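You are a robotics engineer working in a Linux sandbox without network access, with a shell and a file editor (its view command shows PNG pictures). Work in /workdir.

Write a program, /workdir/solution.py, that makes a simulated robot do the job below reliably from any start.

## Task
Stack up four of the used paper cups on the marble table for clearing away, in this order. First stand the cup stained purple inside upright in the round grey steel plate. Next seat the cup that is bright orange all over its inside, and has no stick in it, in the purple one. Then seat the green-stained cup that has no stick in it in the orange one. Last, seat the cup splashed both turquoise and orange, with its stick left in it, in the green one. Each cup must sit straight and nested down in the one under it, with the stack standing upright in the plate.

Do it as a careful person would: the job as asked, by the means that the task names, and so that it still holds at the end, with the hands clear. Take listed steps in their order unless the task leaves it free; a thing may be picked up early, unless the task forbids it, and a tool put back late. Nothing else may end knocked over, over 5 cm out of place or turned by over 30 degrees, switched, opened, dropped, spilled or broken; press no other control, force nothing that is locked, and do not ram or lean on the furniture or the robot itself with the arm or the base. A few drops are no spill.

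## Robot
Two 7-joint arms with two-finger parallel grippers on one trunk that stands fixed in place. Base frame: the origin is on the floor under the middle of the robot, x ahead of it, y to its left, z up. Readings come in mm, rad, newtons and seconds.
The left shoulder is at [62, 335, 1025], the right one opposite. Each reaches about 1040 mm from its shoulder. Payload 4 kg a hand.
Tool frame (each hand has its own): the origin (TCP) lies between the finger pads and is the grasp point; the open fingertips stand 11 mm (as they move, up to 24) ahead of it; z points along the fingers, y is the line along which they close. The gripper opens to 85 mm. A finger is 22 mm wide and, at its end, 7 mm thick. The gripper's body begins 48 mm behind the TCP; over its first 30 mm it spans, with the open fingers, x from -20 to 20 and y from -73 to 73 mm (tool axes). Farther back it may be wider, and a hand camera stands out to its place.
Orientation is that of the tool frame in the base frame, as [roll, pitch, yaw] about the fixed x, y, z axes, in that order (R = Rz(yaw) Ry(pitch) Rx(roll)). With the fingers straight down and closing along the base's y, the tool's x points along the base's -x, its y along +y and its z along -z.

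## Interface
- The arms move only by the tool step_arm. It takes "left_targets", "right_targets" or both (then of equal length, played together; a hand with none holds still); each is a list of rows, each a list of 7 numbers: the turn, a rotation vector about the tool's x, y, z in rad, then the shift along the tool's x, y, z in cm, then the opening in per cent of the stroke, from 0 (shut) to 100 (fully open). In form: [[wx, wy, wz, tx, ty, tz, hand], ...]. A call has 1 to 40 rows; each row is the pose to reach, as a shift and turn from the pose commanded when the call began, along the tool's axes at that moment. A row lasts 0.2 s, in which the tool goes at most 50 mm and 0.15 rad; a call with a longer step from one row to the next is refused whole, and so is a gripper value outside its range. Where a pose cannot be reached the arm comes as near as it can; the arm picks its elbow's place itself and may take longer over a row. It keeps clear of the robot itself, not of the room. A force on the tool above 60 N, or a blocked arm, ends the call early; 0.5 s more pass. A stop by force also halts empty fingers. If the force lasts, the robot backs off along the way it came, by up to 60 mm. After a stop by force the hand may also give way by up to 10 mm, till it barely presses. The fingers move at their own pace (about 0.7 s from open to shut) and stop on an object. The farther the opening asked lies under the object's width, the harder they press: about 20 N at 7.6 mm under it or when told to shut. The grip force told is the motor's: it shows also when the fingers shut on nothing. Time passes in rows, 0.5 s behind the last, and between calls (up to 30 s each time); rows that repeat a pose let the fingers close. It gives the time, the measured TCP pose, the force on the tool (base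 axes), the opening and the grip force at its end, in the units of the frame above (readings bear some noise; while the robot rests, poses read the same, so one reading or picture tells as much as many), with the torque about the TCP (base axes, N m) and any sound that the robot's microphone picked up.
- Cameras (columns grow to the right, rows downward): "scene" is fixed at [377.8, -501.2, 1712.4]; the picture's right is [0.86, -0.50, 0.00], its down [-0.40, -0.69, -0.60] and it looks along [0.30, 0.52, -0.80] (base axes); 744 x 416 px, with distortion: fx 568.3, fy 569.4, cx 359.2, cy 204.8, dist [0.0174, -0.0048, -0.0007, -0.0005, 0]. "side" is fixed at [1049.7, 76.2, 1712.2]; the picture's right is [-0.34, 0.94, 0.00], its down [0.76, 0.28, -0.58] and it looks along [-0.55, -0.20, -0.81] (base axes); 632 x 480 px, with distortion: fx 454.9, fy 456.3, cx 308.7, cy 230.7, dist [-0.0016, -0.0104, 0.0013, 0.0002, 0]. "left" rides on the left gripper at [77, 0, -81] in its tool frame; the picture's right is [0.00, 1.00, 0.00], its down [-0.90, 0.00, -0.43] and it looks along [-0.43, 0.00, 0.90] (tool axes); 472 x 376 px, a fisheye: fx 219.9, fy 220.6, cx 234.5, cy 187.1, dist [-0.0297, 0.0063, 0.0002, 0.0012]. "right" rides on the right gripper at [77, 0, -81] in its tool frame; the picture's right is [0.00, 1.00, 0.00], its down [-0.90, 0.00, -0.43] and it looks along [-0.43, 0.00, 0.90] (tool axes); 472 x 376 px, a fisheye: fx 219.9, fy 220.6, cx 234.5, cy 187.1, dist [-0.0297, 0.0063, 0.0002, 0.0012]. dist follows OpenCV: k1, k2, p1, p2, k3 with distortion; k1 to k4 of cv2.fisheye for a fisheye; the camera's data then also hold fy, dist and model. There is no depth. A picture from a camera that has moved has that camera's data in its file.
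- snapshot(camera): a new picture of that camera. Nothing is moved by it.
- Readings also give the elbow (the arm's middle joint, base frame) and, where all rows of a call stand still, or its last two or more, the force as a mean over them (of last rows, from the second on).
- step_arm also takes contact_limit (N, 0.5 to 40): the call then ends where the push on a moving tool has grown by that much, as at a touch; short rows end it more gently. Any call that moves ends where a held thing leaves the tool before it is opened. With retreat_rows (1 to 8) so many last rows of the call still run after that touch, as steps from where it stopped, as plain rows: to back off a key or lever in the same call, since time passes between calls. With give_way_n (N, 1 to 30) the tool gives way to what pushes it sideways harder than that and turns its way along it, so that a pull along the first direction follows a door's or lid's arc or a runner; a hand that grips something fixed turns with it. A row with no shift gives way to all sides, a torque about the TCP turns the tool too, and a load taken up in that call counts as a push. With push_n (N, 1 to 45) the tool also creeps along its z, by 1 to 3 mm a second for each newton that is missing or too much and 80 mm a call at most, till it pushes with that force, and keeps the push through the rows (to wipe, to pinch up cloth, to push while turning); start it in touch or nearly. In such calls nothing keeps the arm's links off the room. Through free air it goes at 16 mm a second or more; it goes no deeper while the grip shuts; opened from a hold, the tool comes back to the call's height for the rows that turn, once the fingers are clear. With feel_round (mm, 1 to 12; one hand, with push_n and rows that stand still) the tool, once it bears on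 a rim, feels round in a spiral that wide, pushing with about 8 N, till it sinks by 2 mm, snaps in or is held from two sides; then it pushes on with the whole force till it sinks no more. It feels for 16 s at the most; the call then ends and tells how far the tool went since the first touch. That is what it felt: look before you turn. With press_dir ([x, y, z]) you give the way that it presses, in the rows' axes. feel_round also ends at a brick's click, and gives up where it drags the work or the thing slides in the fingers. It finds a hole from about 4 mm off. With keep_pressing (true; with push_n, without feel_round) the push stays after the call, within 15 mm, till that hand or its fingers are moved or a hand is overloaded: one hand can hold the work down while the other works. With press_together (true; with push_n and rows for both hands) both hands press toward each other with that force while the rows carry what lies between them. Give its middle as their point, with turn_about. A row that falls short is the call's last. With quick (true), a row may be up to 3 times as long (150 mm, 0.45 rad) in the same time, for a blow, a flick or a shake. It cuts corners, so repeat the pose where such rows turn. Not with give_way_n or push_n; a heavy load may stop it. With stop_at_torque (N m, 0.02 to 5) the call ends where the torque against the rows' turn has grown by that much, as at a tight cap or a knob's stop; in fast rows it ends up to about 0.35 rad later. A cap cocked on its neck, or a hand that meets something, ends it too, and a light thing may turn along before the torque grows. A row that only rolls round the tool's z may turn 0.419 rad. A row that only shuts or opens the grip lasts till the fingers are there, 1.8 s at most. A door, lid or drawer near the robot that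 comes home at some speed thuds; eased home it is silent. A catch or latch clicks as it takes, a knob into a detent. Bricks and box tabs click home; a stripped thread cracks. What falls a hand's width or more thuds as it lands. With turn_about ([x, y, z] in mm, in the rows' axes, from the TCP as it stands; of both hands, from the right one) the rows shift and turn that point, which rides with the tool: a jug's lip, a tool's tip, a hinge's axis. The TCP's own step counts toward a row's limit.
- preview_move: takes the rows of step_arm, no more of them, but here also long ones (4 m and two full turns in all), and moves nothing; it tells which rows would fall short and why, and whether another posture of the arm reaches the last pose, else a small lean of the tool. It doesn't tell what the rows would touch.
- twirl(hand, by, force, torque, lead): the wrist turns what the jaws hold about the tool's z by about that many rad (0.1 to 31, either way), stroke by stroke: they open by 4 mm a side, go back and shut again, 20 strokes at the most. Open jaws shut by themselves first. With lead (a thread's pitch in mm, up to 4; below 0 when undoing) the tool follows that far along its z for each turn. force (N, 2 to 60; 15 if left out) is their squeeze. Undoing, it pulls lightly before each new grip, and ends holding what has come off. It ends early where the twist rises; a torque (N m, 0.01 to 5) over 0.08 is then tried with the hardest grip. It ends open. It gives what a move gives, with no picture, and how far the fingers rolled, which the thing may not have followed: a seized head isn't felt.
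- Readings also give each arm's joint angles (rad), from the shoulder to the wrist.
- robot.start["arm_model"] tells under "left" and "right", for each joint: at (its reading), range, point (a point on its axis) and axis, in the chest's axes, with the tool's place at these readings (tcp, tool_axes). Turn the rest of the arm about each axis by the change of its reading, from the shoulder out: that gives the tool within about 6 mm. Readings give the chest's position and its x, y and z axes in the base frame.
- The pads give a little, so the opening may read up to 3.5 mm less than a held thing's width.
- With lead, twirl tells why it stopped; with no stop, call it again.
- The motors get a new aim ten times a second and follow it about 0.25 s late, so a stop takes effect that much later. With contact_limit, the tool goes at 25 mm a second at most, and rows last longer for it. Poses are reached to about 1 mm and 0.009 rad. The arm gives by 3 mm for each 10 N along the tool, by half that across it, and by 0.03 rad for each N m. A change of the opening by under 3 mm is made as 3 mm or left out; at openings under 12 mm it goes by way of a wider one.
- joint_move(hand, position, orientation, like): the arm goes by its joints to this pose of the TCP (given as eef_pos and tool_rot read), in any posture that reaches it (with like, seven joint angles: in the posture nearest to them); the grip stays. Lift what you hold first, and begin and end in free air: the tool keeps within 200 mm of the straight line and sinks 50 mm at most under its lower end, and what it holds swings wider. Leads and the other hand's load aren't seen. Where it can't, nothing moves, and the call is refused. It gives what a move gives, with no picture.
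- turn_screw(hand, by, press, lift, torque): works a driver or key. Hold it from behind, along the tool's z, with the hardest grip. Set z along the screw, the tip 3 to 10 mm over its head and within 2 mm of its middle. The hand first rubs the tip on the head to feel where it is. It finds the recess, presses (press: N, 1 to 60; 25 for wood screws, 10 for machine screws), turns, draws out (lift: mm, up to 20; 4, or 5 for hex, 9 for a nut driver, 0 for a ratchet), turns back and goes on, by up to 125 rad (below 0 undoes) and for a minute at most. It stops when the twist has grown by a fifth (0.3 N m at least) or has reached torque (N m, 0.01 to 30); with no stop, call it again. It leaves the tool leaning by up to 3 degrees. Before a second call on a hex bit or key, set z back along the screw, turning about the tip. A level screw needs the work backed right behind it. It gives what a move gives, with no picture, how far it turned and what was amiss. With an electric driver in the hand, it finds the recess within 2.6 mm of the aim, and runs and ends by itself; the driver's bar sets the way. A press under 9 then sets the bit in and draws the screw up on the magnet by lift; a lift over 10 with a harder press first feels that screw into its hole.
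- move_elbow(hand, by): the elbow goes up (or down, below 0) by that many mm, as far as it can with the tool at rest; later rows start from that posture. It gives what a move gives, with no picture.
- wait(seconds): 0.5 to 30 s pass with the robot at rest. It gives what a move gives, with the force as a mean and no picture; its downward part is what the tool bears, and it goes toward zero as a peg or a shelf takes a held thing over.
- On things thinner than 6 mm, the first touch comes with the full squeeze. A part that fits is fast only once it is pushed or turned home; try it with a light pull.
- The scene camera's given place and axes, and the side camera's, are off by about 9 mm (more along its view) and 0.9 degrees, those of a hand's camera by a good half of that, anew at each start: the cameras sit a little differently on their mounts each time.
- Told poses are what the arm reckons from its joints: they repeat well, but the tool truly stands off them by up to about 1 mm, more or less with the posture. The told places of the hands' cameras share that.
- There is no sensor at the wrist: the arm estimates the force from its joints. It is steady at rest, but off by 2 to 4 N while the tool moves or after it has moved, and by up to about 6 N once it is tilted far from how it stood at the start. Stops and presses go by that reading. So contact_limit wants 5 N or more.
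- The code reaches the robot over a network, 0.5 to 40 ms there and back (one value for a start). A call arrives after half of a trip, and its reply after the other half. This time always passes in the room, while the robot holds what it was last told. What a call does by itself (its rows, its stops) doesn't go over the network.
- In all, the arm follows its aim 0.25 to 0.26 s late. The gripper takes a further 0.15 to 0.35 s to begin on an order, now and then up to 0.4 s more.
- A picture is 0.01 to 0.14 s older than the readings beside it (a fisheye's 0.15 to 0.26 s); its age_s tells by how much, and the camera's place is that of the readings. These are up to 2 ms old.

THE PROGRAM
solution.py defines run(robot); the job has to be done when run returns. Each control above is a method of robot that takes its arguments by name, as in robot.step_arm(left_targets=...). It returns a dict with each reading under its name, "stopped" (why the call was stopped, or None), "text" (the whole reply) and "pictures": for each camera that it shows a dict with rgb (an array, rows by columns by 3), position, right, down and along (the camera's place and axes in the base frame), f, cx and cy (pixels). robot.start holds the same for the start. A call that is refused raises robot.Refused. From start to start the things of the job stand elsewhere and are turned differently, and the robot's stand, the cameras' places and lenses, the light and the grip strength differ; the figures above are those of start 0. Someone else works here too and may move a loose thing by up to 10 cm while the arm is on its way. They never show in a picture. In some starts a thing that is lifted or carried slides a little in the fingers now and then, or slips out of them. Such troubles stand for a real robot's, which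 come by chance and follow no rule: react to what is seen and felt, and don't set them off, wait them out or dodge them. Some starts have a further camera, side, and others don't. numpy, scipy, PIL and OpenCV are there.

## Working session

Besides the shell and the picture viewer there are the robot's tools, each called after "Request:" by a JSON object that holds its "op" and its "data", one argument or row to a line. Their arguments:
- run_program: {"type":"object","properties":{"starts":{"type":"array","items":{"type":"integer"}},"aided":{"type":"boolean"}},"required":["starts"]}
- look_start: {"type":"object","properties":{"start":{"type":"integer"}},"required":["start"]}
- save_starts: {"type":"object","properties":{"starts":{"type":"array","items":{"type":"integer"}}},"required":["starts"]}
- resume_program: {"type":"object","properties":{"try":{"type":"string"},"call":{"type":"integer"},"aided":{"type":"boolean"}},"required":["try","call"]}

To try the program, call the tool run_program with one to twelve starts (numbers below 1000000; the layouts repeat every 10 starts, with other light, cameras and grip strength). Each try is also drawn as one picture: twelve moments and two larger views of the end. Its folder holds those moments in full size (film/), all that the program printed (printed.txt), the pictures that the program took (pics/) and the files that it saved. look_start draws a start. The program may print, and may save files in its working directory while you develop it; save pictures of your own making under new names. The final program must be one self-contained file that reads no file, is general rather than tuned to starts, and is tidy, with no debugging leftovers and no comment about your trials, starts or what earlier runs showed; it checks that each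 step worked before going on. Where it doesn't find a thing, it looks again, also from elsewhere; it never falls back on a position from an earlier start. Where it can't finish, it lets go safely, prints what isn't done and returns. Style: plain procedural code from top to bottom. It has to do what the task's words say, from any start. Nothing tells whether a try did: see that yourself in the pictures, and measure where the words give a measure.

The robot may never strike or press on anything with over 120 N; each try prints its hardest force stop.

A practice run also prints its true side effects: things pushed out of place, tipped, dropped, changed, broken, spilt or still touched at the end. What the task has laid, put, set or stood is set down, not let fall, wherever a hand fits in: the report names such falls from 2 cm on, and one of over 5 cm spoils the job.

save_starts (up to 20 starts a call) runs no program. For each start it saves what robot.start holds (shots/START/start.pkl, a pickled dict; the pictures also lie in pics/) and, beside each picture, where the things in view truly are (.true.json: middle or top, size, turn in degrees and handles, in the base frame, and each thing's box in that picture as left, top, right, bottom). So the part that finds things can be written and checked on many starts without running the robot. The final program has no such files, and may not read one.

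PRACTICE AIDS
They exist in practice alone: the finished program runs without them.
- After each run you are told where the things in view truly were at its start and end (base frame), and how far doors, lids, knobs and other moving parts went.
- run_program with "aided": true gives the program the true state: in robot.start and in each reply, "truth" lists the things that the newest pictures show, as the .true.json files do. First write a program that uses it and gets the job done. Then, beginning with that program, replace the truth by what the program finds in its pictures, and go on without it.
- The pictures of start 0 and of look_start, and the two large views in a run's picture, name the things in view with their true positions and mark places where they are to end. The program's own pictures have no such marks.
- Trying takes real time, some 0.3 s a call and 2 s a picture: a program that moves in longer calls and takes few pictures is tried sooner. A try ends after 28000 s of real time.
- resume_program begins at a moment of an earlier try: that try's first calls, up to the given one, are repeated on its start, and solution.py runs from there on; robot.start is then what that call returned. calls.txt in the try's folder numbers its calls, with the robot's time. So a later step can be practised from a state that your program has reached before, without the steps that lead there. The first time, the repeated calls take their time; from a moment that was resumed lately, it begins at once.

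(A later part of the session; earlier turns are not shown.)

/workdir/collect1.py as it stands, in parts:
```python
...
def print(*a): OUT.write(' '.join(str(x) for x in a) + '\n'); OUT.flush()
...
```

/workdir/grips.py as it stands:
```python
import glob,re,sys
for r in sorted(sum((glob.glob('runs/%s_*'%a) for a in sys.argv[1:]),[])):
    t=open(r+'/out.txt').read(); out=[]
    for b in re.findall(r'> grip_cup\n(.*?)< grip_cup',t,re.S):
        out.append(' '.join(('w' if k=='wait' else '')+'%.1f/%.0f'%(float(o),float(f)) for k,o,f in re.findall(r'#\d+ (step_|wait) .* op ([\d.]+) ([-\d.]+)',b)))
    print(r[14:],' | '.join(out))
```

Request:
{"op": "run_program", "data": {
  "starts": [48,49,50,51,52,53,54,55,56,57,58,59],
  "aided": true
}}

```text
start 48: the program ran to its end; ended at 151 s after 96 calls; force stops 0; side effects: none; picture: runs/011_start48/film.png
truly, at the start (base frame, mm): purple-stained paper cup middle [793.0, 17.0, 892.0], turned -90.0 degrees; steel plate middle [738.0, 233.0, 860.0], turned 69.0 degrees; orange-stained paper cup middle [652.0, -163.0, 892.0], turned -50.0 degrees; cup purple top [793.0, 16.0, 856.0], turned -90.0 degrees; mint-stained paper cup middle [695.0, -16.0, 892.0], turned -90.0 degrees; cup orange top [652.0, -163.0, 856.0], turned -50.0 degrees; two-tone paper cup middle [570.0, 60.0, 892.0], turned -90.0 degrees; cup front top [694.0, -16.0, 857.0], turned -90.0 degrees; mint-stained stirring stick middle [572.0, 45.0, 910.0], turned -60.0 degrees; scale tare button middle [694.0, 415.0, 869.0], slid to -0.0 (shut 0.0, open 2.0)
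truly, at the end (base frame, mm): purple-stained paper cup middle [740.0, 233.0, 895.0], turned -73.0 degrees; steel plate middle [738.0, 233.0, 860.0], turned 69.0 degrees; orange-stained paper cup middle [740.0, 233.0, 919.0], turned -18.0 degrees; cup purple top [740.0, 233.0, 859.0], turned -73.0 degrees; mint-stained paper cup middle [739.0, 233.0, 947.0], turned -70.0 degrees; cup orange top [740.0, 232.0, 884.0], turned -18.0 degrees; two-tone paper cup middle [739.0, 234.0, 974.0], turned -68.0 degrees; cup front top [739.0, 233.0, 913.0], turned -70.0 degrees; mint-stained stirring stick middle [746.0, 220.0, 992.0], turned -39.0 degrees; clear bottle cap middle [960.0, 178.0, 957.0], turned -90.0 degrees; scale tare button middle [694.0, 415.0, 869.0], slid to -0.0 (shut 0.0, open 2.0); peach-stained stirring stick middle [942.0, 87.0, 930.0], turned 78.0 degrees; clear bottle middle [960.0, 178.0, 906.0], turned -90.0 degrees; marbled stirring stick middle [841.0, -24.0, 906.0], turned 157.0 degrees; scale middle [780.0, 470.0, 859.0], turned -90.0 degrees; white-tipped stirring stick middle [854.0, -16.0, 896.0], turned 142.0 degrees
truly, parts that move: scale tare button slides from 0 (shut) to 2 (open) mm: -0 at the start, -0 to -0 on the way, -0 at the end
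All four cups are nested in the plate.

start 49: the program ran to its end; ended at 152 s after 96 calls; force stops 0; side effects: none; picture: runs/011_start49/film.png
truly, at the start (base frame, mm): purple-stained paper cup middle [793.0, 17.0, 892.0], turned -90.0 degrees; steel plate middle [778.0, 236.0, 860.0], turned -151.0 degrees; orange-stained paper cup middle [595.0, -217.0, 892.0], turned -123.0 degrees; cup purple top [793.0, 16.0, 856.0], turned -90.0 degrees; mint-stained paper cup middle [675.0, 7.0, 892.0], turned -154.0 degrees; cup orange top [595.0, -216.0, 856.0], turned -123.0 degrees; two-tone paper cup middle [570.0, 60.0, 892.0], turned -90.0 degrees; cup front top [675.0, 7.0, 857.0], turned -154.0 degrees; mint-stained stirring stick middle [572.0, 45.0, 910.0], turned -60.0 degrees; scale tare button middle [694.0, 415.0, 869.0], slid to -0.0 (shut 0.0, open 2.0)
truly, at the end (base frame, mm): purple-stained paper cup middle [779.0, 237.0, 895.0], turned -71.0 degrees; steel plate middle [778.0, 236.0, 860.0], turned -151.0 degrees; orange-stained paper cup middle [779.0, 236.0, 918.0], turned -87.0 degrees; cup purple top [779.0, 237.0, 859.0], turned -71.0 degrees; mint-stained paper cup middle [779.0, 237.0, 946.0], turned -135.0 degrees; cup orange top [779.0, 236.0, 883.0], turned -87.0 degrees; two-tone paper cup middle [779.0, 237.0, 971.0], turned -68.0 degrees; cup front top [779.0, 237.0, 912.0], turned -135.0 degrees; mint-stained stirring stick middle [786.0, 225.0, 989.0], turned -36.0 degrees; clear bottle cap middle [960.0, 178.0, 957.0], turned -90.0 degrees; peach-stained stirring stick middle [942.0, 87.0, 930.0], turned 78.0 degrees; clear bottle middle [960.0, 178.0, 906.0], turned -90.0 degrees; scale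 tare button middle [694.0, 415.0, 869.0], slid to -0.0 (shut 0.0, open 2.0); marbled stirring stick middle [841.0, -24.0, 906.0], turned 157.0 degrees; scale middle [780.0, 470.0, 859.0], turned -90.0 degrees; white-tipped stirring stick middle [854.0, -16.0, 896.0], turned 142.0 degrees
truly, parts that move: scale tare button slides from 0 (shut) to 2 (open) mm: -0 at the start, -0 to -0 on the way, -0 at the end
All four cups are nested in the plate.

start 50: the program ran to its end; ended at 149 s after 96 calls; force stops 0; side effects: none; picture: runs/011_start50/film.png
truly, at the start (base frame, mm): purple-stained paper cup middle [793.0, -83.0, 892.0], turned -90.0 degrees; steel plate middle [793.0, 78.0, 861.0], turned -4.0 degrees; orange-stained paper cup middle [655.0, -268.0, 892.0], turned 133.0 degrees; cup purple top [793.0, -84.0, 856.0], turned -90.0 degrees; mint-stained paper cup middle [691.0, -134.0, 892.0], turned 114.0 degrees; cup orange top [655.0, -268.0, 856.0], turned 133.0 degrees; two-tone paper cup middle [570.0, -40.0, 892.0], turned -90.0 degrees; cup front top [691.0, -134.0, 857.0], turned 114.0 degrees; mint-stained stirring stick middle [572.0, -55.0, 910.0], turned -60.0 degrees; scale tare button middle [694.0, 315.0, 869.0], slid to -0.0 (shut 0.0, open 2.0)
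truly, at the end (base frame, mm): purple-stained paper cup middle [793.0, 77.0, 895.0], turned -91.0 degrees; steel plate middle [793.0, 78.0, 861.0], turned -4.0 degrees; orange-stained paper cup middle [792.0, 77.0, 918.0], turned 159.0 degrees; cup purple top [793.0, 76.0, 860.0], turned -91.0 degrees; mint-stained paper cup middle [792.0, 77.0, 948.0], turned 132.0 degrees; cup orange top [793.0, 76.0, 883.0], turned 159.0 degrees; two-tone paper cup middle [792.0, 77.0, 975.0], turned -73.0 degrees; cup front top [793.0, 77.0, 913.0], turned 132.0 degrees; mint-stained stirring stick middle [798.0, 63.0, 993.0], turned -42.0 degrees; clear bottle cap middle [960.0, 78.0, 957.0], turned -90.0 degrees; peach-stained stirring stick middle [942.0, -13.0, 930.0], turned 78.0 degrees; clear bottle middle [960.0, 78.0, 906.0], turned -90.0 degrees; marbled stirring stick middle [841.0, -124.0, 906.0], turned 157.0 degrees; white-tipped stirring stick middle [854.0, -116.0, 896.0], turned 142.0 degrees; pink-stained paper cup middle [853.0, -124.0, 892.0], turned -90.0 degrees; peach-stained paper cup middle [962.0, -40.0, 892.0], turned -90.0 degrees
truly, parts that move: scale tare button slides from 0 (shut) to 2 (open) mm: -0 at the start, -0 to -0 on the way, -0 at the end
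All four cups are nested in the plate.

start 51: the program ran to its end; ended at 156 s after 103 calls; force stops 0; side effects: none; picture: runs/011_start51/film.png
truly, at the start (base frame, mm): purple-stained paper cup middle [743.0, 17.0, 892.0], turned -90.0 degrees; steel plate middle [698.0, 211.0, 860.0], turned -24.0 degrees; orange-stained paper cup middle [543.0, -146.0, 892.0], turned 88.0 degrees; cup purple top [743.0, 16.0, 856.0], turned -90.0 degrees; mint-stained paper cup middle [625.0, -35.0, 892.0], turned -160.0 degrees; cup orange top [543.0, -146.0, 856.0], turned 88.0 degrees; two-tone paper cup middle [520.0, 60.0, 892.0], turned -90.0 degrees; cup front top [625.0, -35.0, 857.0], turned -160.0 degrees; mint-stained stirring stick middle [522.0, 45.0, 910.0], turned -60.0 degrees
truly, at the end (base frame, mm): purple-stained paper cup middle [700.0, 213.0, 895.0], turned -75.0 degrees; steel plate middle [698.0, 211.0, 860.0], turned -24.0 degrees; orange-stained paper cup middle [699.0, 213.0, 919.0], turned 142.0 degrees; cup purple top [700.0, 213.0, 859.0], turned -75.0 degrees; mint-stained paper cup middle [700.0, 213.0, 950.0], turned -138.0 degrees; cup orange top [700.0, 214.0, 884.0], turned 142.0 degrees; two-tone paper cup middle [700.0, 213.0, 976.0], turned -70.0 degrees; cup front top [700.0, 213.0, 916.0], turned -138.0 degrees; mint-stained stirring stick middle [707.0, 199.0, 993.0], turned -40.0 degrees; clear bottle cap middle [910.0, 178.0, 957.0], turned -90.0 degrees; peach-stained stirring stick middle [892.0, 87.0, 930.0], turned 78.0 degrees; clear bottle middle [910.0, 178.0, 906.0], turned -90.0 degrees; scale tare button middle [644.0, 415.0, 869.0], slid to -0.0 (shut 0.0, open 2.0); marbled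 stirring stick middle [791.0, -24.0, 906.0], turned 157.0 degrees; white-tipped stirring stick middle [804.0, -16.0, 896.0], turned 142.0 degrees; pink-stained paper cup middle [803.0, -24.0, 892.0], turned -90.0 degrees
truly, parts that move: scale tare button slides from 0 (shut) to 2 (open) mm: -0 at the start, -0 to -0 on the way, -0 at the end
All four cups are nested in the plate.

start 52: the program ran to its end; ended at 151 s after 96 calls; force stops 0; side effects: none; picture: runs/011_start52/film.png
truly, at the start (base frame, mm): purple-stained paper cup middle [693.0, 17.0, 892.0], turned -90.0 degrees; steel plate middle [552.0, 270.0, 860.0], turned -9.0 degrees; orange-stained paper cup middle [516.0, -130.0, 892.0], turned 51.0 degrees; cup purple top [693.0, 16.0, 856.0], turned -90.0 degrees; mint-stained paper cup middle [595.0, -16.0, 892.0], turned -90.0 degrees; cup orange top [516.0, -130.0, 856.0], turned 51.0 degrees; two-tone paper cup middle [470.0, 60.0, 892.0], turned -90.0 degrees; cup front top [594.0, -16.0, 857.0], turned -90.0 degrees; mint-stained stirring stick middle [472.0, 45.0, 910.0], turned -60.0 degrees
truly, at the end (base frame, mm): purple-stained paper cup middle [553.0, 271.0, 895.0], turned -74.0 degrees; steel plate middle [552.0, 270.0, 860.0], turned -9.0 degrees; orange-stained paper cup middle [552.0, 271.0, 917.0], turned 88.0 degrees; cup purple top [552.0, 271.0, 859.0], turned -74.0 degrees; mint-stained paper cup middle [552.0, 271.0, 946.0], turned -64.0 degrees; cup orange top [552.0, 271.0, 882.0], turned 88.0 degrees; two-tone paper cup middle [553.0, 271.0, 971.0], turned -64.0 degrees; cup front top [552.0, 271.0, 911.0], turned -64.0 degrees; mint-stained stirring stick middle [561.0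, 258.0, 989.0], turned -33.0 degrees; scale tare button middle [594.0, 415.0, 869.0], slid to -0.0 (shut 0.0, open 2.0); scale middle [680.0, 470.0, 859.0], turned -90.0 degrees; clear bottle cap middle [860.0, 178.0, 957.0], turned -90.0 degrees; peach-stained stirring stick middle [842.0, 87.0, 930.0], turned 78.0 degrees; clear bottle middle [860.0, 178.0, 906.0], turned -90.0 degrees; marbled stirring stick middle [741.0, -24.0, 906.0], turned 157.0 degrees; white-tipped stirring stick middle [754.0, -16.0, 896.0], turned 142.0 degrees
truly, parts that move: scale tare button slides from 0 (shut) to 2 (open) mm: -0 at the start, -0 to -0 on the way, -0 at the end
All four cups are nested in the plate.

start 53: the program ran to its end; ended at 151 s after 96 calls; force stops 0; side effects: none; picture: runs/011_start53/film.png
truly, at the start (base frame, mm): purple-stained paper cup middle [743.0, 17.0, 892.0], turned -90.0 degrees; steel plate middle [528.0, 226.0, 860.0], turned 157.0 degrees; orange-stained paper cup middle [587.0, -245.0, 892.0], turned 164.0 degrees; cup purple top [743.0, 16.0, 856.0], turned -90.0 degrees; mint-stained paper cup middle [623.0, -47.0, 892.0], turned -1.0 degrees; cup orange top [587.0, -245.0, 856.0], turned 164.0 degrees; two-tone paper cup middle [520.0, 60.0, 892.0], turned -90.0 degrees; cup front top [623.0, -47.0, 857.0], turned -1.0 degrees; mint-stained stirring stick middle [522.0, 45.0, 910.0], turned -60.0 degrees; scale tare button middle [644.0, 415.0, 869.0], slid to -0.0 (shut 0.0, open 2.0); marbled stirring stick middle [791.0, -24.0, 906.0], turned 157.0 degrees; cream-stained stirring stick middle [759.0, -115.0, 903.0], turned 179.0 degrees
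truly, at the end (base frame, mm): purple-stained paper cup middle [531.0, 229.0, 895.0], turned -77.0 degrees; steel plate middle [528.0, 226.0, 860.0], turned 157.0 degrees; orange-stained paper cup middle [531.0, 229.0, 920.0], turned -162.0 degrees; cup purple top [531.0, 229.0, 859.0], turned -77.0 degrees; mint-stained paper cup middle [531.0, 229.0, 948.0], turned 18.0 degrees; cup orange top [531.0, 229.0, 884.0], turned -162.0 degrees; two-tone paper cup middle [531.0, 229.0, 974.0], turned -72.0 degrees; cup front top [531.0, 229.0, 914.0], turned 18.0 degrees; mint-stained stirring stick middle [537.0, 215.0, 992.0], turned -44.0 degrees; scale tare button middle [644.0, 415.0, 869.0], slid to -0.0 (shut 0.0, open 2.0); scale middle [730.0, 470.0, 859.0], turned -90.0 degrees; clear bottle cap middle [910.0, 178.0, 957.0], turned -90.0 degrees; marbled stirring stick middle [791.0, -24.0, 906.0], turned 157.0 degrees; white-tipped stirring stick middle [804.0, -16.0, 896.0], turned 142.0 degrees; peach-stained stirring stick middle [892.0, 87.0, 930.0], turned 78.0 degrees; pink-stained paper cup middle [803.0, -24.0, 892.0], turned -90.0 degrees
truly, parts that move: scale tare button slides from 0 (shut) to 2 (open) mm: -0 at the start, -0 to -0 on the way, -0 at the end
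All four cups are nested in the plate.

start 54: the program ran to its end; ended at 149 s after 96 calls; force stops 0; side effects: none; picture: runs/011_start54/film.png
truly, at the start (base frame, mm): purple-stained paper cup middle [743.0, -83.0, 892.0], turned -90.0 degrees; steel plate middle [712.0, 78.0, 860.0], turned -92.0 degrees; orange-stained paper cup middle [568.0, -264.0, 892.0], turned 13.0 degrees; cup purple top [743.0, -84.0, 856.0], turned -90.0 degrees; mint-stained paper cup middle [645.0, -116.0, 892.0], turned -90.0 degrees; cup orange top [568.0, -264.0, 856.0], turned 13.0 degrees; two-tone paper cup middle [520.0, -40.0, 892.0], turned -90.0 degrees; cup front top [644.0, -116.0, 857.0], turned -90.0 degrees; mint-stained stirring stick middle [522.0, -55.0, 910.0], turned -60.0 degrees; cream-stained stirring stick middle [759.0, -215.0, 903.0], turned 179.0 degrees
truly, at the end (base frame, mm): purple-stained paper cup middle [712.0, 76.0, 895.0], turned -89.0 degrees; steel plate middle [712.0, 78.0, 860.0], turned -92.0 degrees; orange-stained paper cup middle [712.0, 77.0, 919.0], turned 42.0 degrees; cup purple top [712.0, 76.0, 859.0], turned -89.0 degrees; mint-stained paper cup middle [712.0, 76.0, 949.0], turned -73.0 degrees; cup orange top [712.0, 76.0, 884.0], turned 42.0 degrees; two-tone paper cup middle [712.0, 76.0, 973.0], turned -72.0 degrees; cup front top [711.0, 76.0, 914.0], turned -73.0 degrees; mint-stained stirring stick middle [718.0, 63.0, 992.0], turned -41.0 degrees; clear bottle cap middle [910.0, 78.0, 957.0], turned -90.0 degrees; peach-stained stirring stick middle [892.0, -13.0, 930.0], turned 78.0 degrees; clear bottle middle [910.0, 78.0, 906.0], turned -90.0 degrees; marbled stirring stick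 middle [791.0, -124.0, 906.0], turned 157.0 degrees; white-tipped stirring stick middle [804.0, -116.0, 896.0], turned 142.0 degrees; pink-stained paper cup middle [803.0, -124.0, 892.0], turned -90.0 degrees; peach-stained paper cup middle [912.0, -40.0, 892.0], turned -90.0 degrees
truly, parts that move: scale tare button slides from 0 (shut) to 2 (open) mm: -0 at the start, -0 to -0 on the way, -0 at the end
All four cups are nested in the plate.

start 55: the program ran to its end; ended at 150 s after 96 calls; force stops 0; side effects: none; picture: runs/011_start55/film.png
truly, at the start (base frame, mm): purple-stained paper cup middle [743.0, -33.0, 892.0], turned -90.0 degrees; steel plate middle [687.0, 136.0, 860.0], turned -86.0 degrees; orange-stained paper cup middle [592.0, -229.0, 892.0], turned -87.0 degrees; cup purple top [743.0, -34.0, 856.0], turned -90.0 degrees; mint-stained paper cup middle [634.0, -87.0, 892.0], turned -124.0 degrees; cup orange top [592.0, -228.0, 856.0], turned -87.0 degrees; two-tone paper cup middle [520.0, 10.0, 892.0], turned -90.0 degrees; cup front top [634.0, -87.0, 857.0], turned -124.0 degrees; mint-stained stirring stick middle [522.0, -5.0, 910.0], turned -60.0 degrees
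truly, at the end (base frame, mm): purple-stained paper cup middle [687.0, 143.0, 895.0], turned -80.0 degrees; steel plate middle [687.0, 136.0, 860.0], turned -86.0 degrees; orange-stained paper cup middle [687.0, 142.0, 920.0], turned -59.0 degrees; cup purple top [687.0, 142.0, 859.0], turned -80.0 degrees; mint-stained paper cup middle [686.0, 143.0, 949.0], turned -107.0 degrees; cup orange top [687.0, 142.0, 885.0], turned -59.0 degrees; two-tone paper cup middle [686.0, 143.0, 973.0], turned -72.0 degrees; cup front top [686.0, 143.0, 914.0], turned -107.0 degrees; mint-stained stirring stick middle [692.0, 130.0, 992.0], turned -41.0 degrees; clear bottle cap middle [910.0, 128.0, 957.0], turned -90.0 degrees; peach-stained stirring stick middle [892.0, 37.0, 930.0], turned 78.0 degrees; clear bottle middle [910.0, 128.0, 906.0], turned -90.0 degrees; marbled stirring stick middle [791.0, -74.0, 906.0], turned 157.0 degrees; white-tipped stirring stick middle [804.0, -66.0, 896.0], turned 142.0 degrees; scale tare button middle [644.0, 365.0, 869.0], slid to -0.0 (shut 0.0, open 2.0); pink-stained paper cup middle [803.0, -74.0, 892.0], turned -90.0 degrees
truly, parts that move: scale tare button slides from 0 (shut) to 2 (open) mm: -0 at the start, -0 to -0 on the way, -0 at the end
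All four cups are nested in the plate.

start 56: the program ran to its end; ended at 164 s after 105 calls; force stops 0; side effects: none; picture: runs/011_start56/film.png
truly, at the start (base frame, mm): purple-stained paper cup middle [793.0, -33.0, 892.0], turned -90.0 degrees; steel plate middle [710.0, 173.0, 860.0], turned 163.0 degrees; orange-stained paper cup middle [627.0, -263.0, 892.0], turned -146.0 degrees; cup purple top [793.0, -34.0, 856.0], turned -90.0 degrees; mint-stained paper cup middle [635.0, -106.0, 892.0], turned -54.0 degrees; cup orange top [627.0, -263.0, 856.0], turned -146.0 degrees; two-tone paper cup middle [570.0, 10.0, 892.0], turned -90.0 degrees; cup front top [635.0, -106.0, 857.0], turned -54.0 degrees; mint-stained stirring stick middle [572.0, -5.0, 910.0], turned -60.0 degrees
truly, at the end (base frame, mm): purple-stained paper cup middle [715.0, 176.0, 895.0], turned -77.0 degrees; steel plate middle [710.0, 173.0, 860.0], turned 163.0 degrees; orange-stained paper cup middle [715.0, 176.0, 918.0], turned -95.0 degrees; cup purple top [715.0, 176.0, 859.0], turned -77.0 degrees; mint-stained paper cup middle [715.0, 177.0, 947.0], turned -31.0 degrees; cup orange top [715.0, 176.0, 883.0], turned -95.0 degrees; two-tone paper cup middle [715.0, 177.0, 973.0], turned -71.0 degrees; cup front top [715.0, 177.0, 913.0], turned -31.0 degrees; mint-stained stirring stick middle [722.0, 163.0, 990.0], turned -42.0 degrees; clear bottle cap middle [960.0, 128.0, 957.0], turned -90.0 degrees; scale tare button middle [694.0, 365.0, 869.0], slid to -0.0 (shut 0.0, open 2.0); peach-stained stirring stick middle [942.0, 37.0, 930.0], turned 78.0 degrees; clear bottle middle [960.0, 128.0, 906.0], turned -90.0 degrees; marbled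 stirring stick middle [841.0, -74.0, 906.0], turned 157.0 degrees; white-tipped stirring stick middle [854.0, -66.0, 896.0], turned 142.0 degrees; scale middle [780.0, 420.0, 859.0], turned -90.0 degrees
truly, parts that move: scale tare button slides from 0 (shut) to 2 (open) mm: -0 at the start, -0 to -0 on the way, -0 at the end
All four cups are nested in the plate.

start 57: the program ran to its end; ended at 149 s after 96 calls; force stops 0; side effects: none; picture: runs/011_start57/film.png
truly, at the start (base frame, mm): purple-stained paper cup middle [743.0, -33.0, 892.0], turned -90.0 degrees; steel plate middle [726.0, 197.0, 860.0], turned -124.0 degrees; orange-stained paper cup middle [668.0, -191.0, 892.0], turned 102.0 degrees; cup purple top [743.0, -34.0, 856.0], turned -90.0 degrees; mint-stained paper cup middle [625.0, -44.0, 892.0], turned -61.0 degrees; cup orange top [668.0, -191.0, 856.0], turned 102.0 degrees; two-tone paper cup middle [520.0, 10.0, 892.0], turned -90.0 degrees; cup front top [625.0, -44.0, 857.0], turned -61.0 degrees; mint-stained stirring stick middle [522.0, -5.0, 910.0], turned -60.0 degrees; scale tare button middle [644.0, 365.0, 869.0], slid to -0.0 (shut 0.0, open 2.0)
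truly, at the end (base frame, mm): purple-stained paper cup middle [730.0, 195.0, 895.0], turned -74.0 degrees; steel plate middle [726.0, 197.0, 860.0], turned -124.0 degrees; orange-stained paper cup middle [730.0, 195.0, 921.0], turned 131.0 degrees; cup purple top [730.0, 195.0, 859.0], turned -74.0 degrees; mint-stained paper cup middle [730.0, 195.0, 952.0], turned -39.0 degrees; cup orange top [730.0, 196.0, 886.0], turned 131.0 degrees; two-tone paper cup middle [730.0, 194.0, 979.0], turned -67.0 degrees; cup front top [731.0, 195.0, 918.0], turned -39.0 degrees; mint-stained stirring stick middle [737.0, 181.0, 996.0], turned -38.0 degrees; clear bottle cap middle [910.0, 128.0, 957.0], turned -90.0 degrees; peach-stained stirring stick middle [892.0, 37.0, 930.0], turned 78.0 degrees; clear bottle middle [910.0, 128.0, 906.0], turned -90.0 degrees; scale tare button middle [644.0, 365.0, 869.0], slid to -0.0 (shut 0.0, open 2.0); scale middle [730.0, 420.0, 859.0], turned -90.0 degrees; marbled stirring stick middle [791.0, -74.0, 906.0], turned 157.0 degrees; white-tipped stirring stick middle [804.0, -66.0, 896.0], turned 142.0 degrees
truly, parts that move: scale tare button slides from 0 (shut) to 2 (open) mm: -0 at the start, -0 to -0 on the way, -0 at the end
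All four cups are nested in the plate.

start 58: the program ran to its end; ended at 150 s after 96 calls; force stops 0; side effects: none; picture: runs/011_start58/film.png
truly, at the start (base frame, mm): purple-stained paper cup middle [793.0, 17.0, 892.0], turned -90.0 degrees; steel plate middle [738.0, 233.0, 860.0], turned 69.0 degrees; orange-stained paper cup middle [652.0, -163.0, 892.0], turned -50.0 degrees; cup purple top [793.0, 16.0, 856.0], turned -90.0 degrees; mint-stained paper cup middle [695.0, -16.0, 892.0], turned -90.0 degrees; cup orange top [652.0, -163.0, 856.0], turned -50.0 degrees; two-tone paper cup middle [570.0, 60.0, 892.0], turned -90.0 degrees; cup front top [694.0, -16.0, 857.0], turned -90.0 degrees; mint-stained stirring stick middle [572.0, 45.0, 910.0], turned -60.0 degrees; scale tare button middle [694.0, 415.0, 869.0], slid to -0.0 (shut 0.0, open 2.0)
truly, at the end (base frame, mm): purple-stained paper cup middle [737.0, 241.0, 895.0], turned -71.0 degrees; steel plate middle [738.0, 233.0, 860.0], turned 69.0 degrees; orange-stained paper cup middle [737.0, 241.0, 918.0], turned -17.0 degrees; cup purple top [737.0, 241.0, 859.0], turned -71.0 degrees; mint-stained paper cup middle [737.0, 242.0, 947.0], turned -69.0 degrees; cup orange top [737.0, 241.0, 883.0], turned -17.0 degrees; two-tone paper cup middle [737.0, 241.0, 973.0], turned -68.0 degrees; cup front top [737.0, 242.0, 912.0], turned -69.0 degrees; mint-stained stirring stick middle [744.0, 229.0, 991.0], turned -36.0 degrees; clear bottle cap middle [960.0, 178.0, 957.0], turned -90.0 degrees; scale tare button middle [694.0, 415.0, 869.0], slid to -0.0 (shut 0.0, open 2.0); peach-stained stirring stick middle [942.0, 87.0, 930.0], turned 78.0 degrees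; clear bottle middle [960.0, 178.0, 906.0], turned -90.0 degrees; scale middle [780.0, 470.0, 859.0], turned -90.0 degrees; marbled stirring stick middle [841.0, -24.0, 906.0], turned 157.0 degrees; white-tipped stirring stick middle [854.0, -16.0, 896.0], turned 142.0 degrees
truly, parts that move: scale tare button slides from 0 (shut) to 2 (open) mm: -0 at the start, -0 to -0 on the way, -0 at the end
All four cups are nested in the plate.

start 59: the program ran to its end; ended at 150 s after 96 calls; force stops 0; side effects: none; picture: runs/011_start59/film.png
truly, at the start (base frame, mm): purple-stained paper cup middle [793.0, 17.0, 892.0], turned -90.0 degrees; steel plate middle [778.0, 236.0, 860.0], turned -151.0 degrees; orange-stained paper cup middle [595.0, -217.0, 892.0], turned -123.0 degrees; cup purple top [793.0, 16.0, 856.0], turned -90.0 degrees; mint-stained paper cup middle [675.0, 7.0, 892.0], turned -154.0 degrees; cup orange top [595.0, -216.0, 856.0], turned -123.0 degrees; two-tone paper cup middle [570.0, 60.0, 892.0], turned -90.0 degrees; cup front top [675.0, 7.0, 857.0], turned -154.0 degrees; mint-stained stirring stick middle [572.0, 45.0, 910.0], turned -60.0 degrees; cream-stained stirring stick middle [809.0, -115.0, 903.0], turned 179.0 degrees
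truly, at the end (base frame, mm): purple-stained paper cup middle [779.0, 236.0, 895.0], turned -73.0 degrees; steel plate middle [778.0, 236.0, 860.0], turned -151.0 degrees; orange-stained paper cup middle [779.0, 236.0, 918.0], turned -86.0 degrees; cup purple top [779.0, 236.0, 859.0], turned -73.0 degrees; mint-stained paper cup middle [778.0, 236.0, 947.0], turned -135.0 degrees; cup orange top [779.0, 236.0, 883.0], turned -86.0 degrees; two-tone paper cup middle [778.0, 237.0, 972.0], turned -69.0 degrees; cup front top [779.0, 236.0, 912.0], turned -135.0 degrees; mint-stained stirring stick middle [785.0, 223.0, 991.0], turned -39.0 degrees; clear bottle cap middle [960.0, 178.0, 957.0], turned -90.0 degrees; peach-stained stirring stick middle [942.0, 87.0, 930.0], turned 78.0 degrees; clear bottle middle [960.0, 178.0, 906.0], turned -90.0 degrees; scale tare button middle [694.0, 415.0, 869.0], slid to -0.0 (shut 0.0, open 2.0); marbled stirring stick middle [841.0, -24.0, 906.0], turned 157.0 degrees; white-tipped stirring stick middle [854.0, -16.0, 896.0], turned 142.0 degrees; scale middle [780.0, 470.0, 859.0], turned -90.0 degrees
truly, parts that move: scale tare button slides from 0 (shut) to 2 (open) mm: -0 at the start, -0 to -0 on the way, -0 at the end
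All four cups are nested in the plate.
```

```bash
cd /workdir && python rep.py 011; python grips.py 011; grep -n "left the tool\|Traceback" runs/011_*/out.txt | cut -c1-120; cp main.py main_v2.py
```

```text
start48 plate 2 pitch [24, 28, 27] off 1 tilt [0, 1, 1, 1] est [23, 29, 27] grip<=8 {}
start49 plate 1 pitch [23, 28, 25] off 1 tilt [0, 1, 1, 0] est [23, 27, 24] grip<=15 {'short': 2}
start50 plate 1 pitch [23, 30, 27] off 1 tilt [1, 1, 1, 1] est [22, 30, 28] grip<=12 {'stop': 2, 'short': 2}
start51 plate 3 pitch [24, 31, 26] off 1 tilt [0, 1, 0, 2] est [23, 32, 25] grip<=8 {'unseen': 1, 'aim': 2}
start52 plate 1 pitch [22, 29, 25] off 1 tilt [0, 0, 1, 0] est [21, 30, 25] grip<=11 {}
start53 plate 4 pitch [25, 28, 26] off 0 tilt [0, 0, 1, 2] est [25, 28, 27] grip<=12 {}
start54 plate 2 pitch [24, 30, 24] off 1 tilt [0, 0, 1, 1] est [23, 30, 24] grip<=16 {'stop': 1, 'short': 1}
start55 plate 7 pitch [25, 29, 24] off 1 tilt [0, 1, 0, 1] est [24, 29, 25] grip<=11 {}
start56 plate 6 pitch [23, 29, 26] off 1 tilt [0, 1, 0, 1] est [23, 29, 26] grip<=12 {'unseen': 1, 'aim': 2, 'stop': 1, 'short': 1}
start57 plate 4 pitch [26, 31, 27] off 1 tilt [0, 1, 1, 2] est [26, 31, 27] grip<=9 {'stop': 2, 'short': 2}
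start58 plate 8 pitch [23, 29, 26] off 1 tilt [0, 1, 1, 1] est [22, 29, 26] grip<=10 {'stop': 1, 'short': 1}
start59 plate 1 pitch [23, 29, 25] off 1 tilt [0, 1, 1, 0] est [23, 28, 26] grip<=14 {}
48 71.3/7 w71.3/7 | 70.4/6 w70.4/6 | 72.7/6 w72.7/7 | 69.7/7 w69.7/6
49 70.7/11 w70.7/11 | 72.2/15 w72.2/15 | 73.3/9 w73.6/9 | 69.2/10 w69.2/10
50 70.7/11 w70.7/11 | 70.7/12 w70.7/12 | 72.8/10 w72.8/10 | 69.2/12 w69.2/12
51 70.8/7 w70.8/7 | 70.4/6 w70.4/7 | 73.6/7 w73.6/7 | 69.6/6 w69.6/7
52 70.8/8 w70.8/9 | 71.3/11 w71.3/11 | 73.1/9 w73.1/9 | 69.6/8 w69.6/9
53 70.7/8 w70.7/9 | 71.5/11 w71.5/11 | 73.3/8 w73.3/8 | 69.2/8 w69.2/8
54 70.8/14 w70.8/15 | 69.9/8 w69.9/8 | 72.8/15 w72.8/15 | 68.7/15 w68.7/15
55 70.8/10 w70.8/11 | 71.2/11 w71.2/11 | 73.2/11 w73.2/11 | 69.6/9 w69.6/9
56 70.8/10 w70.8/9 | 72.0/12 w72.0/10 | 73.5/12 w73.5/11 | 69.2/8 w69.2/8
57 71.3/8 w71.3/8 | 71.6/8 w71.6/8 | 73.1/7 w73.1/7 | 69.5/7 w69.5/7
58 70.7/10 w70.7/10 | 70.4/7 w70.4/8 | 72.8/7 w72.8/7 | 69.5/9 w69.5/10
59 71.0/9 w71.0/9 | 72.2/13 w72.2/13 | 73.3/10 w73.3/10 | 69.4/10 w69.4/10
```

```bash
cd /workdir && for s in 011_start49 009_start37; do grep -B3 -A3 "< move False" runs/$s/out.txt | cut -c1-150 | grep -v snap; echo; done; grep -h "STOP" runs/011_*/out.txt | cut -c1-260 | head -4
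```

```text
    #67 step_ 110s [776.7, 237.5, 1062.0] Fz 0.6 op 73.3 9.0 
    #68 step_ 111s [778.2, 238.0, 1054.4] Fz 0.8 op 73.3 9.0 
    #69 step_ 116s [778.5, 238.1, 987.4] Fz 6.6 op 73.3 10.6 
    < move False 
    < track_cup ([778.7, 237.7, 982.2] [-0.01, -0.0, 1.0]) 
    < find_plate [778.0, 236.7, 866.0] 
--
  < ease_in ([778.4, 238.3, 984.4] [-0.01, 0.01, 1.0]) 
  > check_top
    #73 step_ 120s [776.7, 237.8, 1052.9] Fz 0.6 op 85.1 0.0 
    < move False 
    < find_plate [775.8, 238.7, 866.0] 
  < check_top True plate [775.8, 238.7, 866.0] stack ([778.0, 239.3, 934.0] [778.0, 239.3, 957.1] [778.0, 239.3, 984.4]) level 930.0

    #99 step_ 151s [725.6, 197.7, 1094.3] Fz -0.1 op 69.2 13.3 
    #100 step_ 152s [725.8, 199.3, 1086.2] Fz -0.1 op 69.2 13.3 
    #101 step_ 157s [726.0, 198.4, 1019.8] Fz 6.6 op 69.6 14.0 
    < move False 
    < track_cup ([728.2, 198.1, 1015.9] [-0.0, -0.0, 1.0]) 
    < find_plate None 
--
  < ease_in ([727.9, 197.6, 1018.1] [-0.0, -0.0, 1.0]) 
  > check_top
    #105 step_ 162s [726.3, 197.9, 1087.0] Fz 1.0 op 85.1 0.0 
    < move False 
    < find_plate [726.3, 198.0, 866.5] 
  < check_top True plate [726.3, 198.0, 866.5] stack ([728.4, 197.7, 934.6] [728.4, 197.7, 959.2] [728.4, 197.7, 989.9] [728.4, 197.7, 1018.1]) level 

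    #69 step_ 114s [791.7, 77.1, 989.9] Fz 3.3 op 72.8 10.1 STOP stopped in row 20 (left hand): the force on the tool changed by as much as was asked; the commanded pose now lies on the row's line, as far along as the tool got
    #90 step_ 143s [790.2, 77.9, 1019.0] Fz 3.5 op 69.2 11.9 STOP stopped in row 21 (left hand): the force on the tool changed by as much as was asked; the commanded pose now lies on the row's line, as far along as the tool got
    #69 step_ 112s [711.4, 75.8, 991.7] Fz 1.6 op 72.8 14.5 STOP stopped in row 20 (left hand): the force on the tool changed by as much as was asked; the commanded pose now lies on the row's line, as far along as the tool got
    #78 step_ 127s [714.2, 175.7, 989.6] Fz 0.9 op 73.5 11.5 STOP stopped in row 20 (left hand): the force on the tool changed by as much as was asked; the commanded pose now lies on the row's line, as far along as the tool got
```

```bash
cd /workdir && grep -A14 "#67 step_" runs/011_start49/out.txt | cut -c1-170; grep -h -A8 "> let_go" runs/011_*/out.txt | grep "step_" | awk '{print $8}' | tr '\n' ' '
```

```text
    #67 step_ 110s [776.7, 237.5, 1062.0] Fz 0.6 op 73.3 9.0 
    #68 step_ 111s [778.2, 238.0, 1054.4] Fz 0.8 op 73.3 9.0 
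    #69 step_ 116s [778.5, 238.1, 987.4] Fz 6.6 op 73.3 10.6 
    < move False 
    #70 snap pur [779, 237, 894] t0 | ora [779, 237, 917] t0 | min [779, 237, 945] t0 | two [570, 60, 892] t0 | ste [778, 236, 860] t0
    < track_cup ([778.7, 237.7, 982.2] [-0.01, -0.0, 1.0]) 
    < find_plate [778.0, 236.7, 866.0] 
  < lower_cup ([778.7, 237.7, 982.2] [-0.01, -0.0, 1.0]) 
  > let_go
    #71 step_ 118s [778.4, 238.1, 987.6] Fz 0.5 op 85.1 0.1 
    #72 snap pur [779, 237, 895] t0 | ora [779, 237, 918] t1 | min [778, 237, 945] t1 | two [570, 60, 892] t0 | ste [778, 236, 860] t0
    < track_cup ([778.4, 238.3, 984.4] [-0.01, 0.01, 1.0]) 
  < let_go ([778.4, 238.3, 984.4] [-0.01, 0.01, 1.0]) 
  > ease_in
  < ease_in ([778.4, 238.3, 984.4] [-0.01, 0.01, 1.0]) 
-0.6 -0.5 -2.5 -1.5 -0.8 -3.1 0.3 -1.7 0.0 -0.5 -0.4 0.3 0.5 0.6 1.0 -0.4 3.4 2.1 0.9 3.7 2.9 0.2 2.2 1.4 0.5 -0.9 1.5 -1.8 2.7 -0.2 1.6 -0.9 1.4 0.9 1.5 1.2 1.8 1.8 2.7 0.0 1.1 0.6 1.7 0.6 1.5 1.0 1.2 2.0 1.8 0.6 1.0 0.9 1.2 0.8 1.1 0.8 2.0 0.4 2.4 1.1 2.7 0.9 3.3 1.3 -0.3 -1.3 0.7 -0.2 0.6 -0.2 0.3 1.4 2.3 -0.3 1.8 -0.5 2.7 0.9 1.5 0.1 0.4 0.7 2.1 1.3 1.0 0.1 1.3 1.2 -3.8 -2.9 -4.0 -2.9 -2.2 -4.6 -3.5 -4.4 
```

```bash
cd /workdir && ls runs/011_start48 runs/011_start48/film; head -c 600 runs/011_start48/calls.txt; grep -h "track_cup" runs/011_*/out.txt | wc -l; python - <<'E'
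# slides in the fingers during carry: cup centre relative to TCP at the carry look
import glob,re,numpy as np
for r in sorted(glob.glob('/workdir/runs/00[89]_*')+glob.glob('/workdir/runs/011_*')):
    t=open(r+'/out.txt').read(); out=[]
    for m in re.finditer(r'> carry_to_seat\n +#\d+ step_ \d+s (\[.*?\]).*\n.*\n +< track_cup \((\[.*?\]) (\[.*?\])',t):
        a,b,c=[np.array(eval(x)) for x in m.groups()]
        d=b-a; tl=np.degrees(np.hypot(c[0],c[1]))
        if np.linalg.norm(d+[0,0,4.5])>4 or tl>3: out.append('%s t%.0f'%(d.round(0),tl))
    if out: print(r[-7:],out)
E
```

```text
runs/011_start48:
calls.txt
film
film.png
log.pkl
out.txt
pics
printed.txt
solution.py

runs/011_start48/film:
00_0s.png
01_18s.png
02_35s.png
03_47s.png
04_59s.png
05_72s.png
06_85s.png
07_98s.png
08_108s.png
09_123s.png
10_139s.png
11_151s.png
1 4.4 s step_arm
2 12.4 s joint_move
3 13.6 s step_arm
4 13.6 s snapshot
5 15.9 s step_arm
6 15.9 s snapshot
7 18.1 s step_arm
8 18.1 s snapshot
9 20.4 s step_arm
10 20.4 s snapshot
11 28.4 s step_arm
12 28.4 s snapshot
13 30.7 s step_arm
14 30.8 s snapshot
15 33.2 s step_arm
16 33.3 s snapshot
17 34.7 s step_arm
18 35.7 s wait
19 35.8 s snapshot
20 37.1 s step_arm
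21 38.8 s step_arm
22 41.0 s step_arm
23 44.1 s step_arm
24 44.1 s snapshot
25 46.5 s step_arm
26 48.2 s step_arm
27 53.0 s step_arm
28 53.0 s snapshot
29 55.1 s step_arm
30 55.1 s snapshot
31 57.1 s step_arm
32 57.1 s snapshot
33 5144
start34 ['[ 0. -0. -8.] t4']
start41 ['[-2.  1. -3.] t4']
start43 ['[-3.  2. -0.] t7', '[ 0.  0. -5.] t5', '[  1.  -0. -12.] t2']
start45 ['[-4.  1. -5.] t5']
start49 ['[-6.  1. -2.] t7']
start56 ['[-1.  0. -5.] t5']
start58 ['[ 1.  1. -8.] t3']
```

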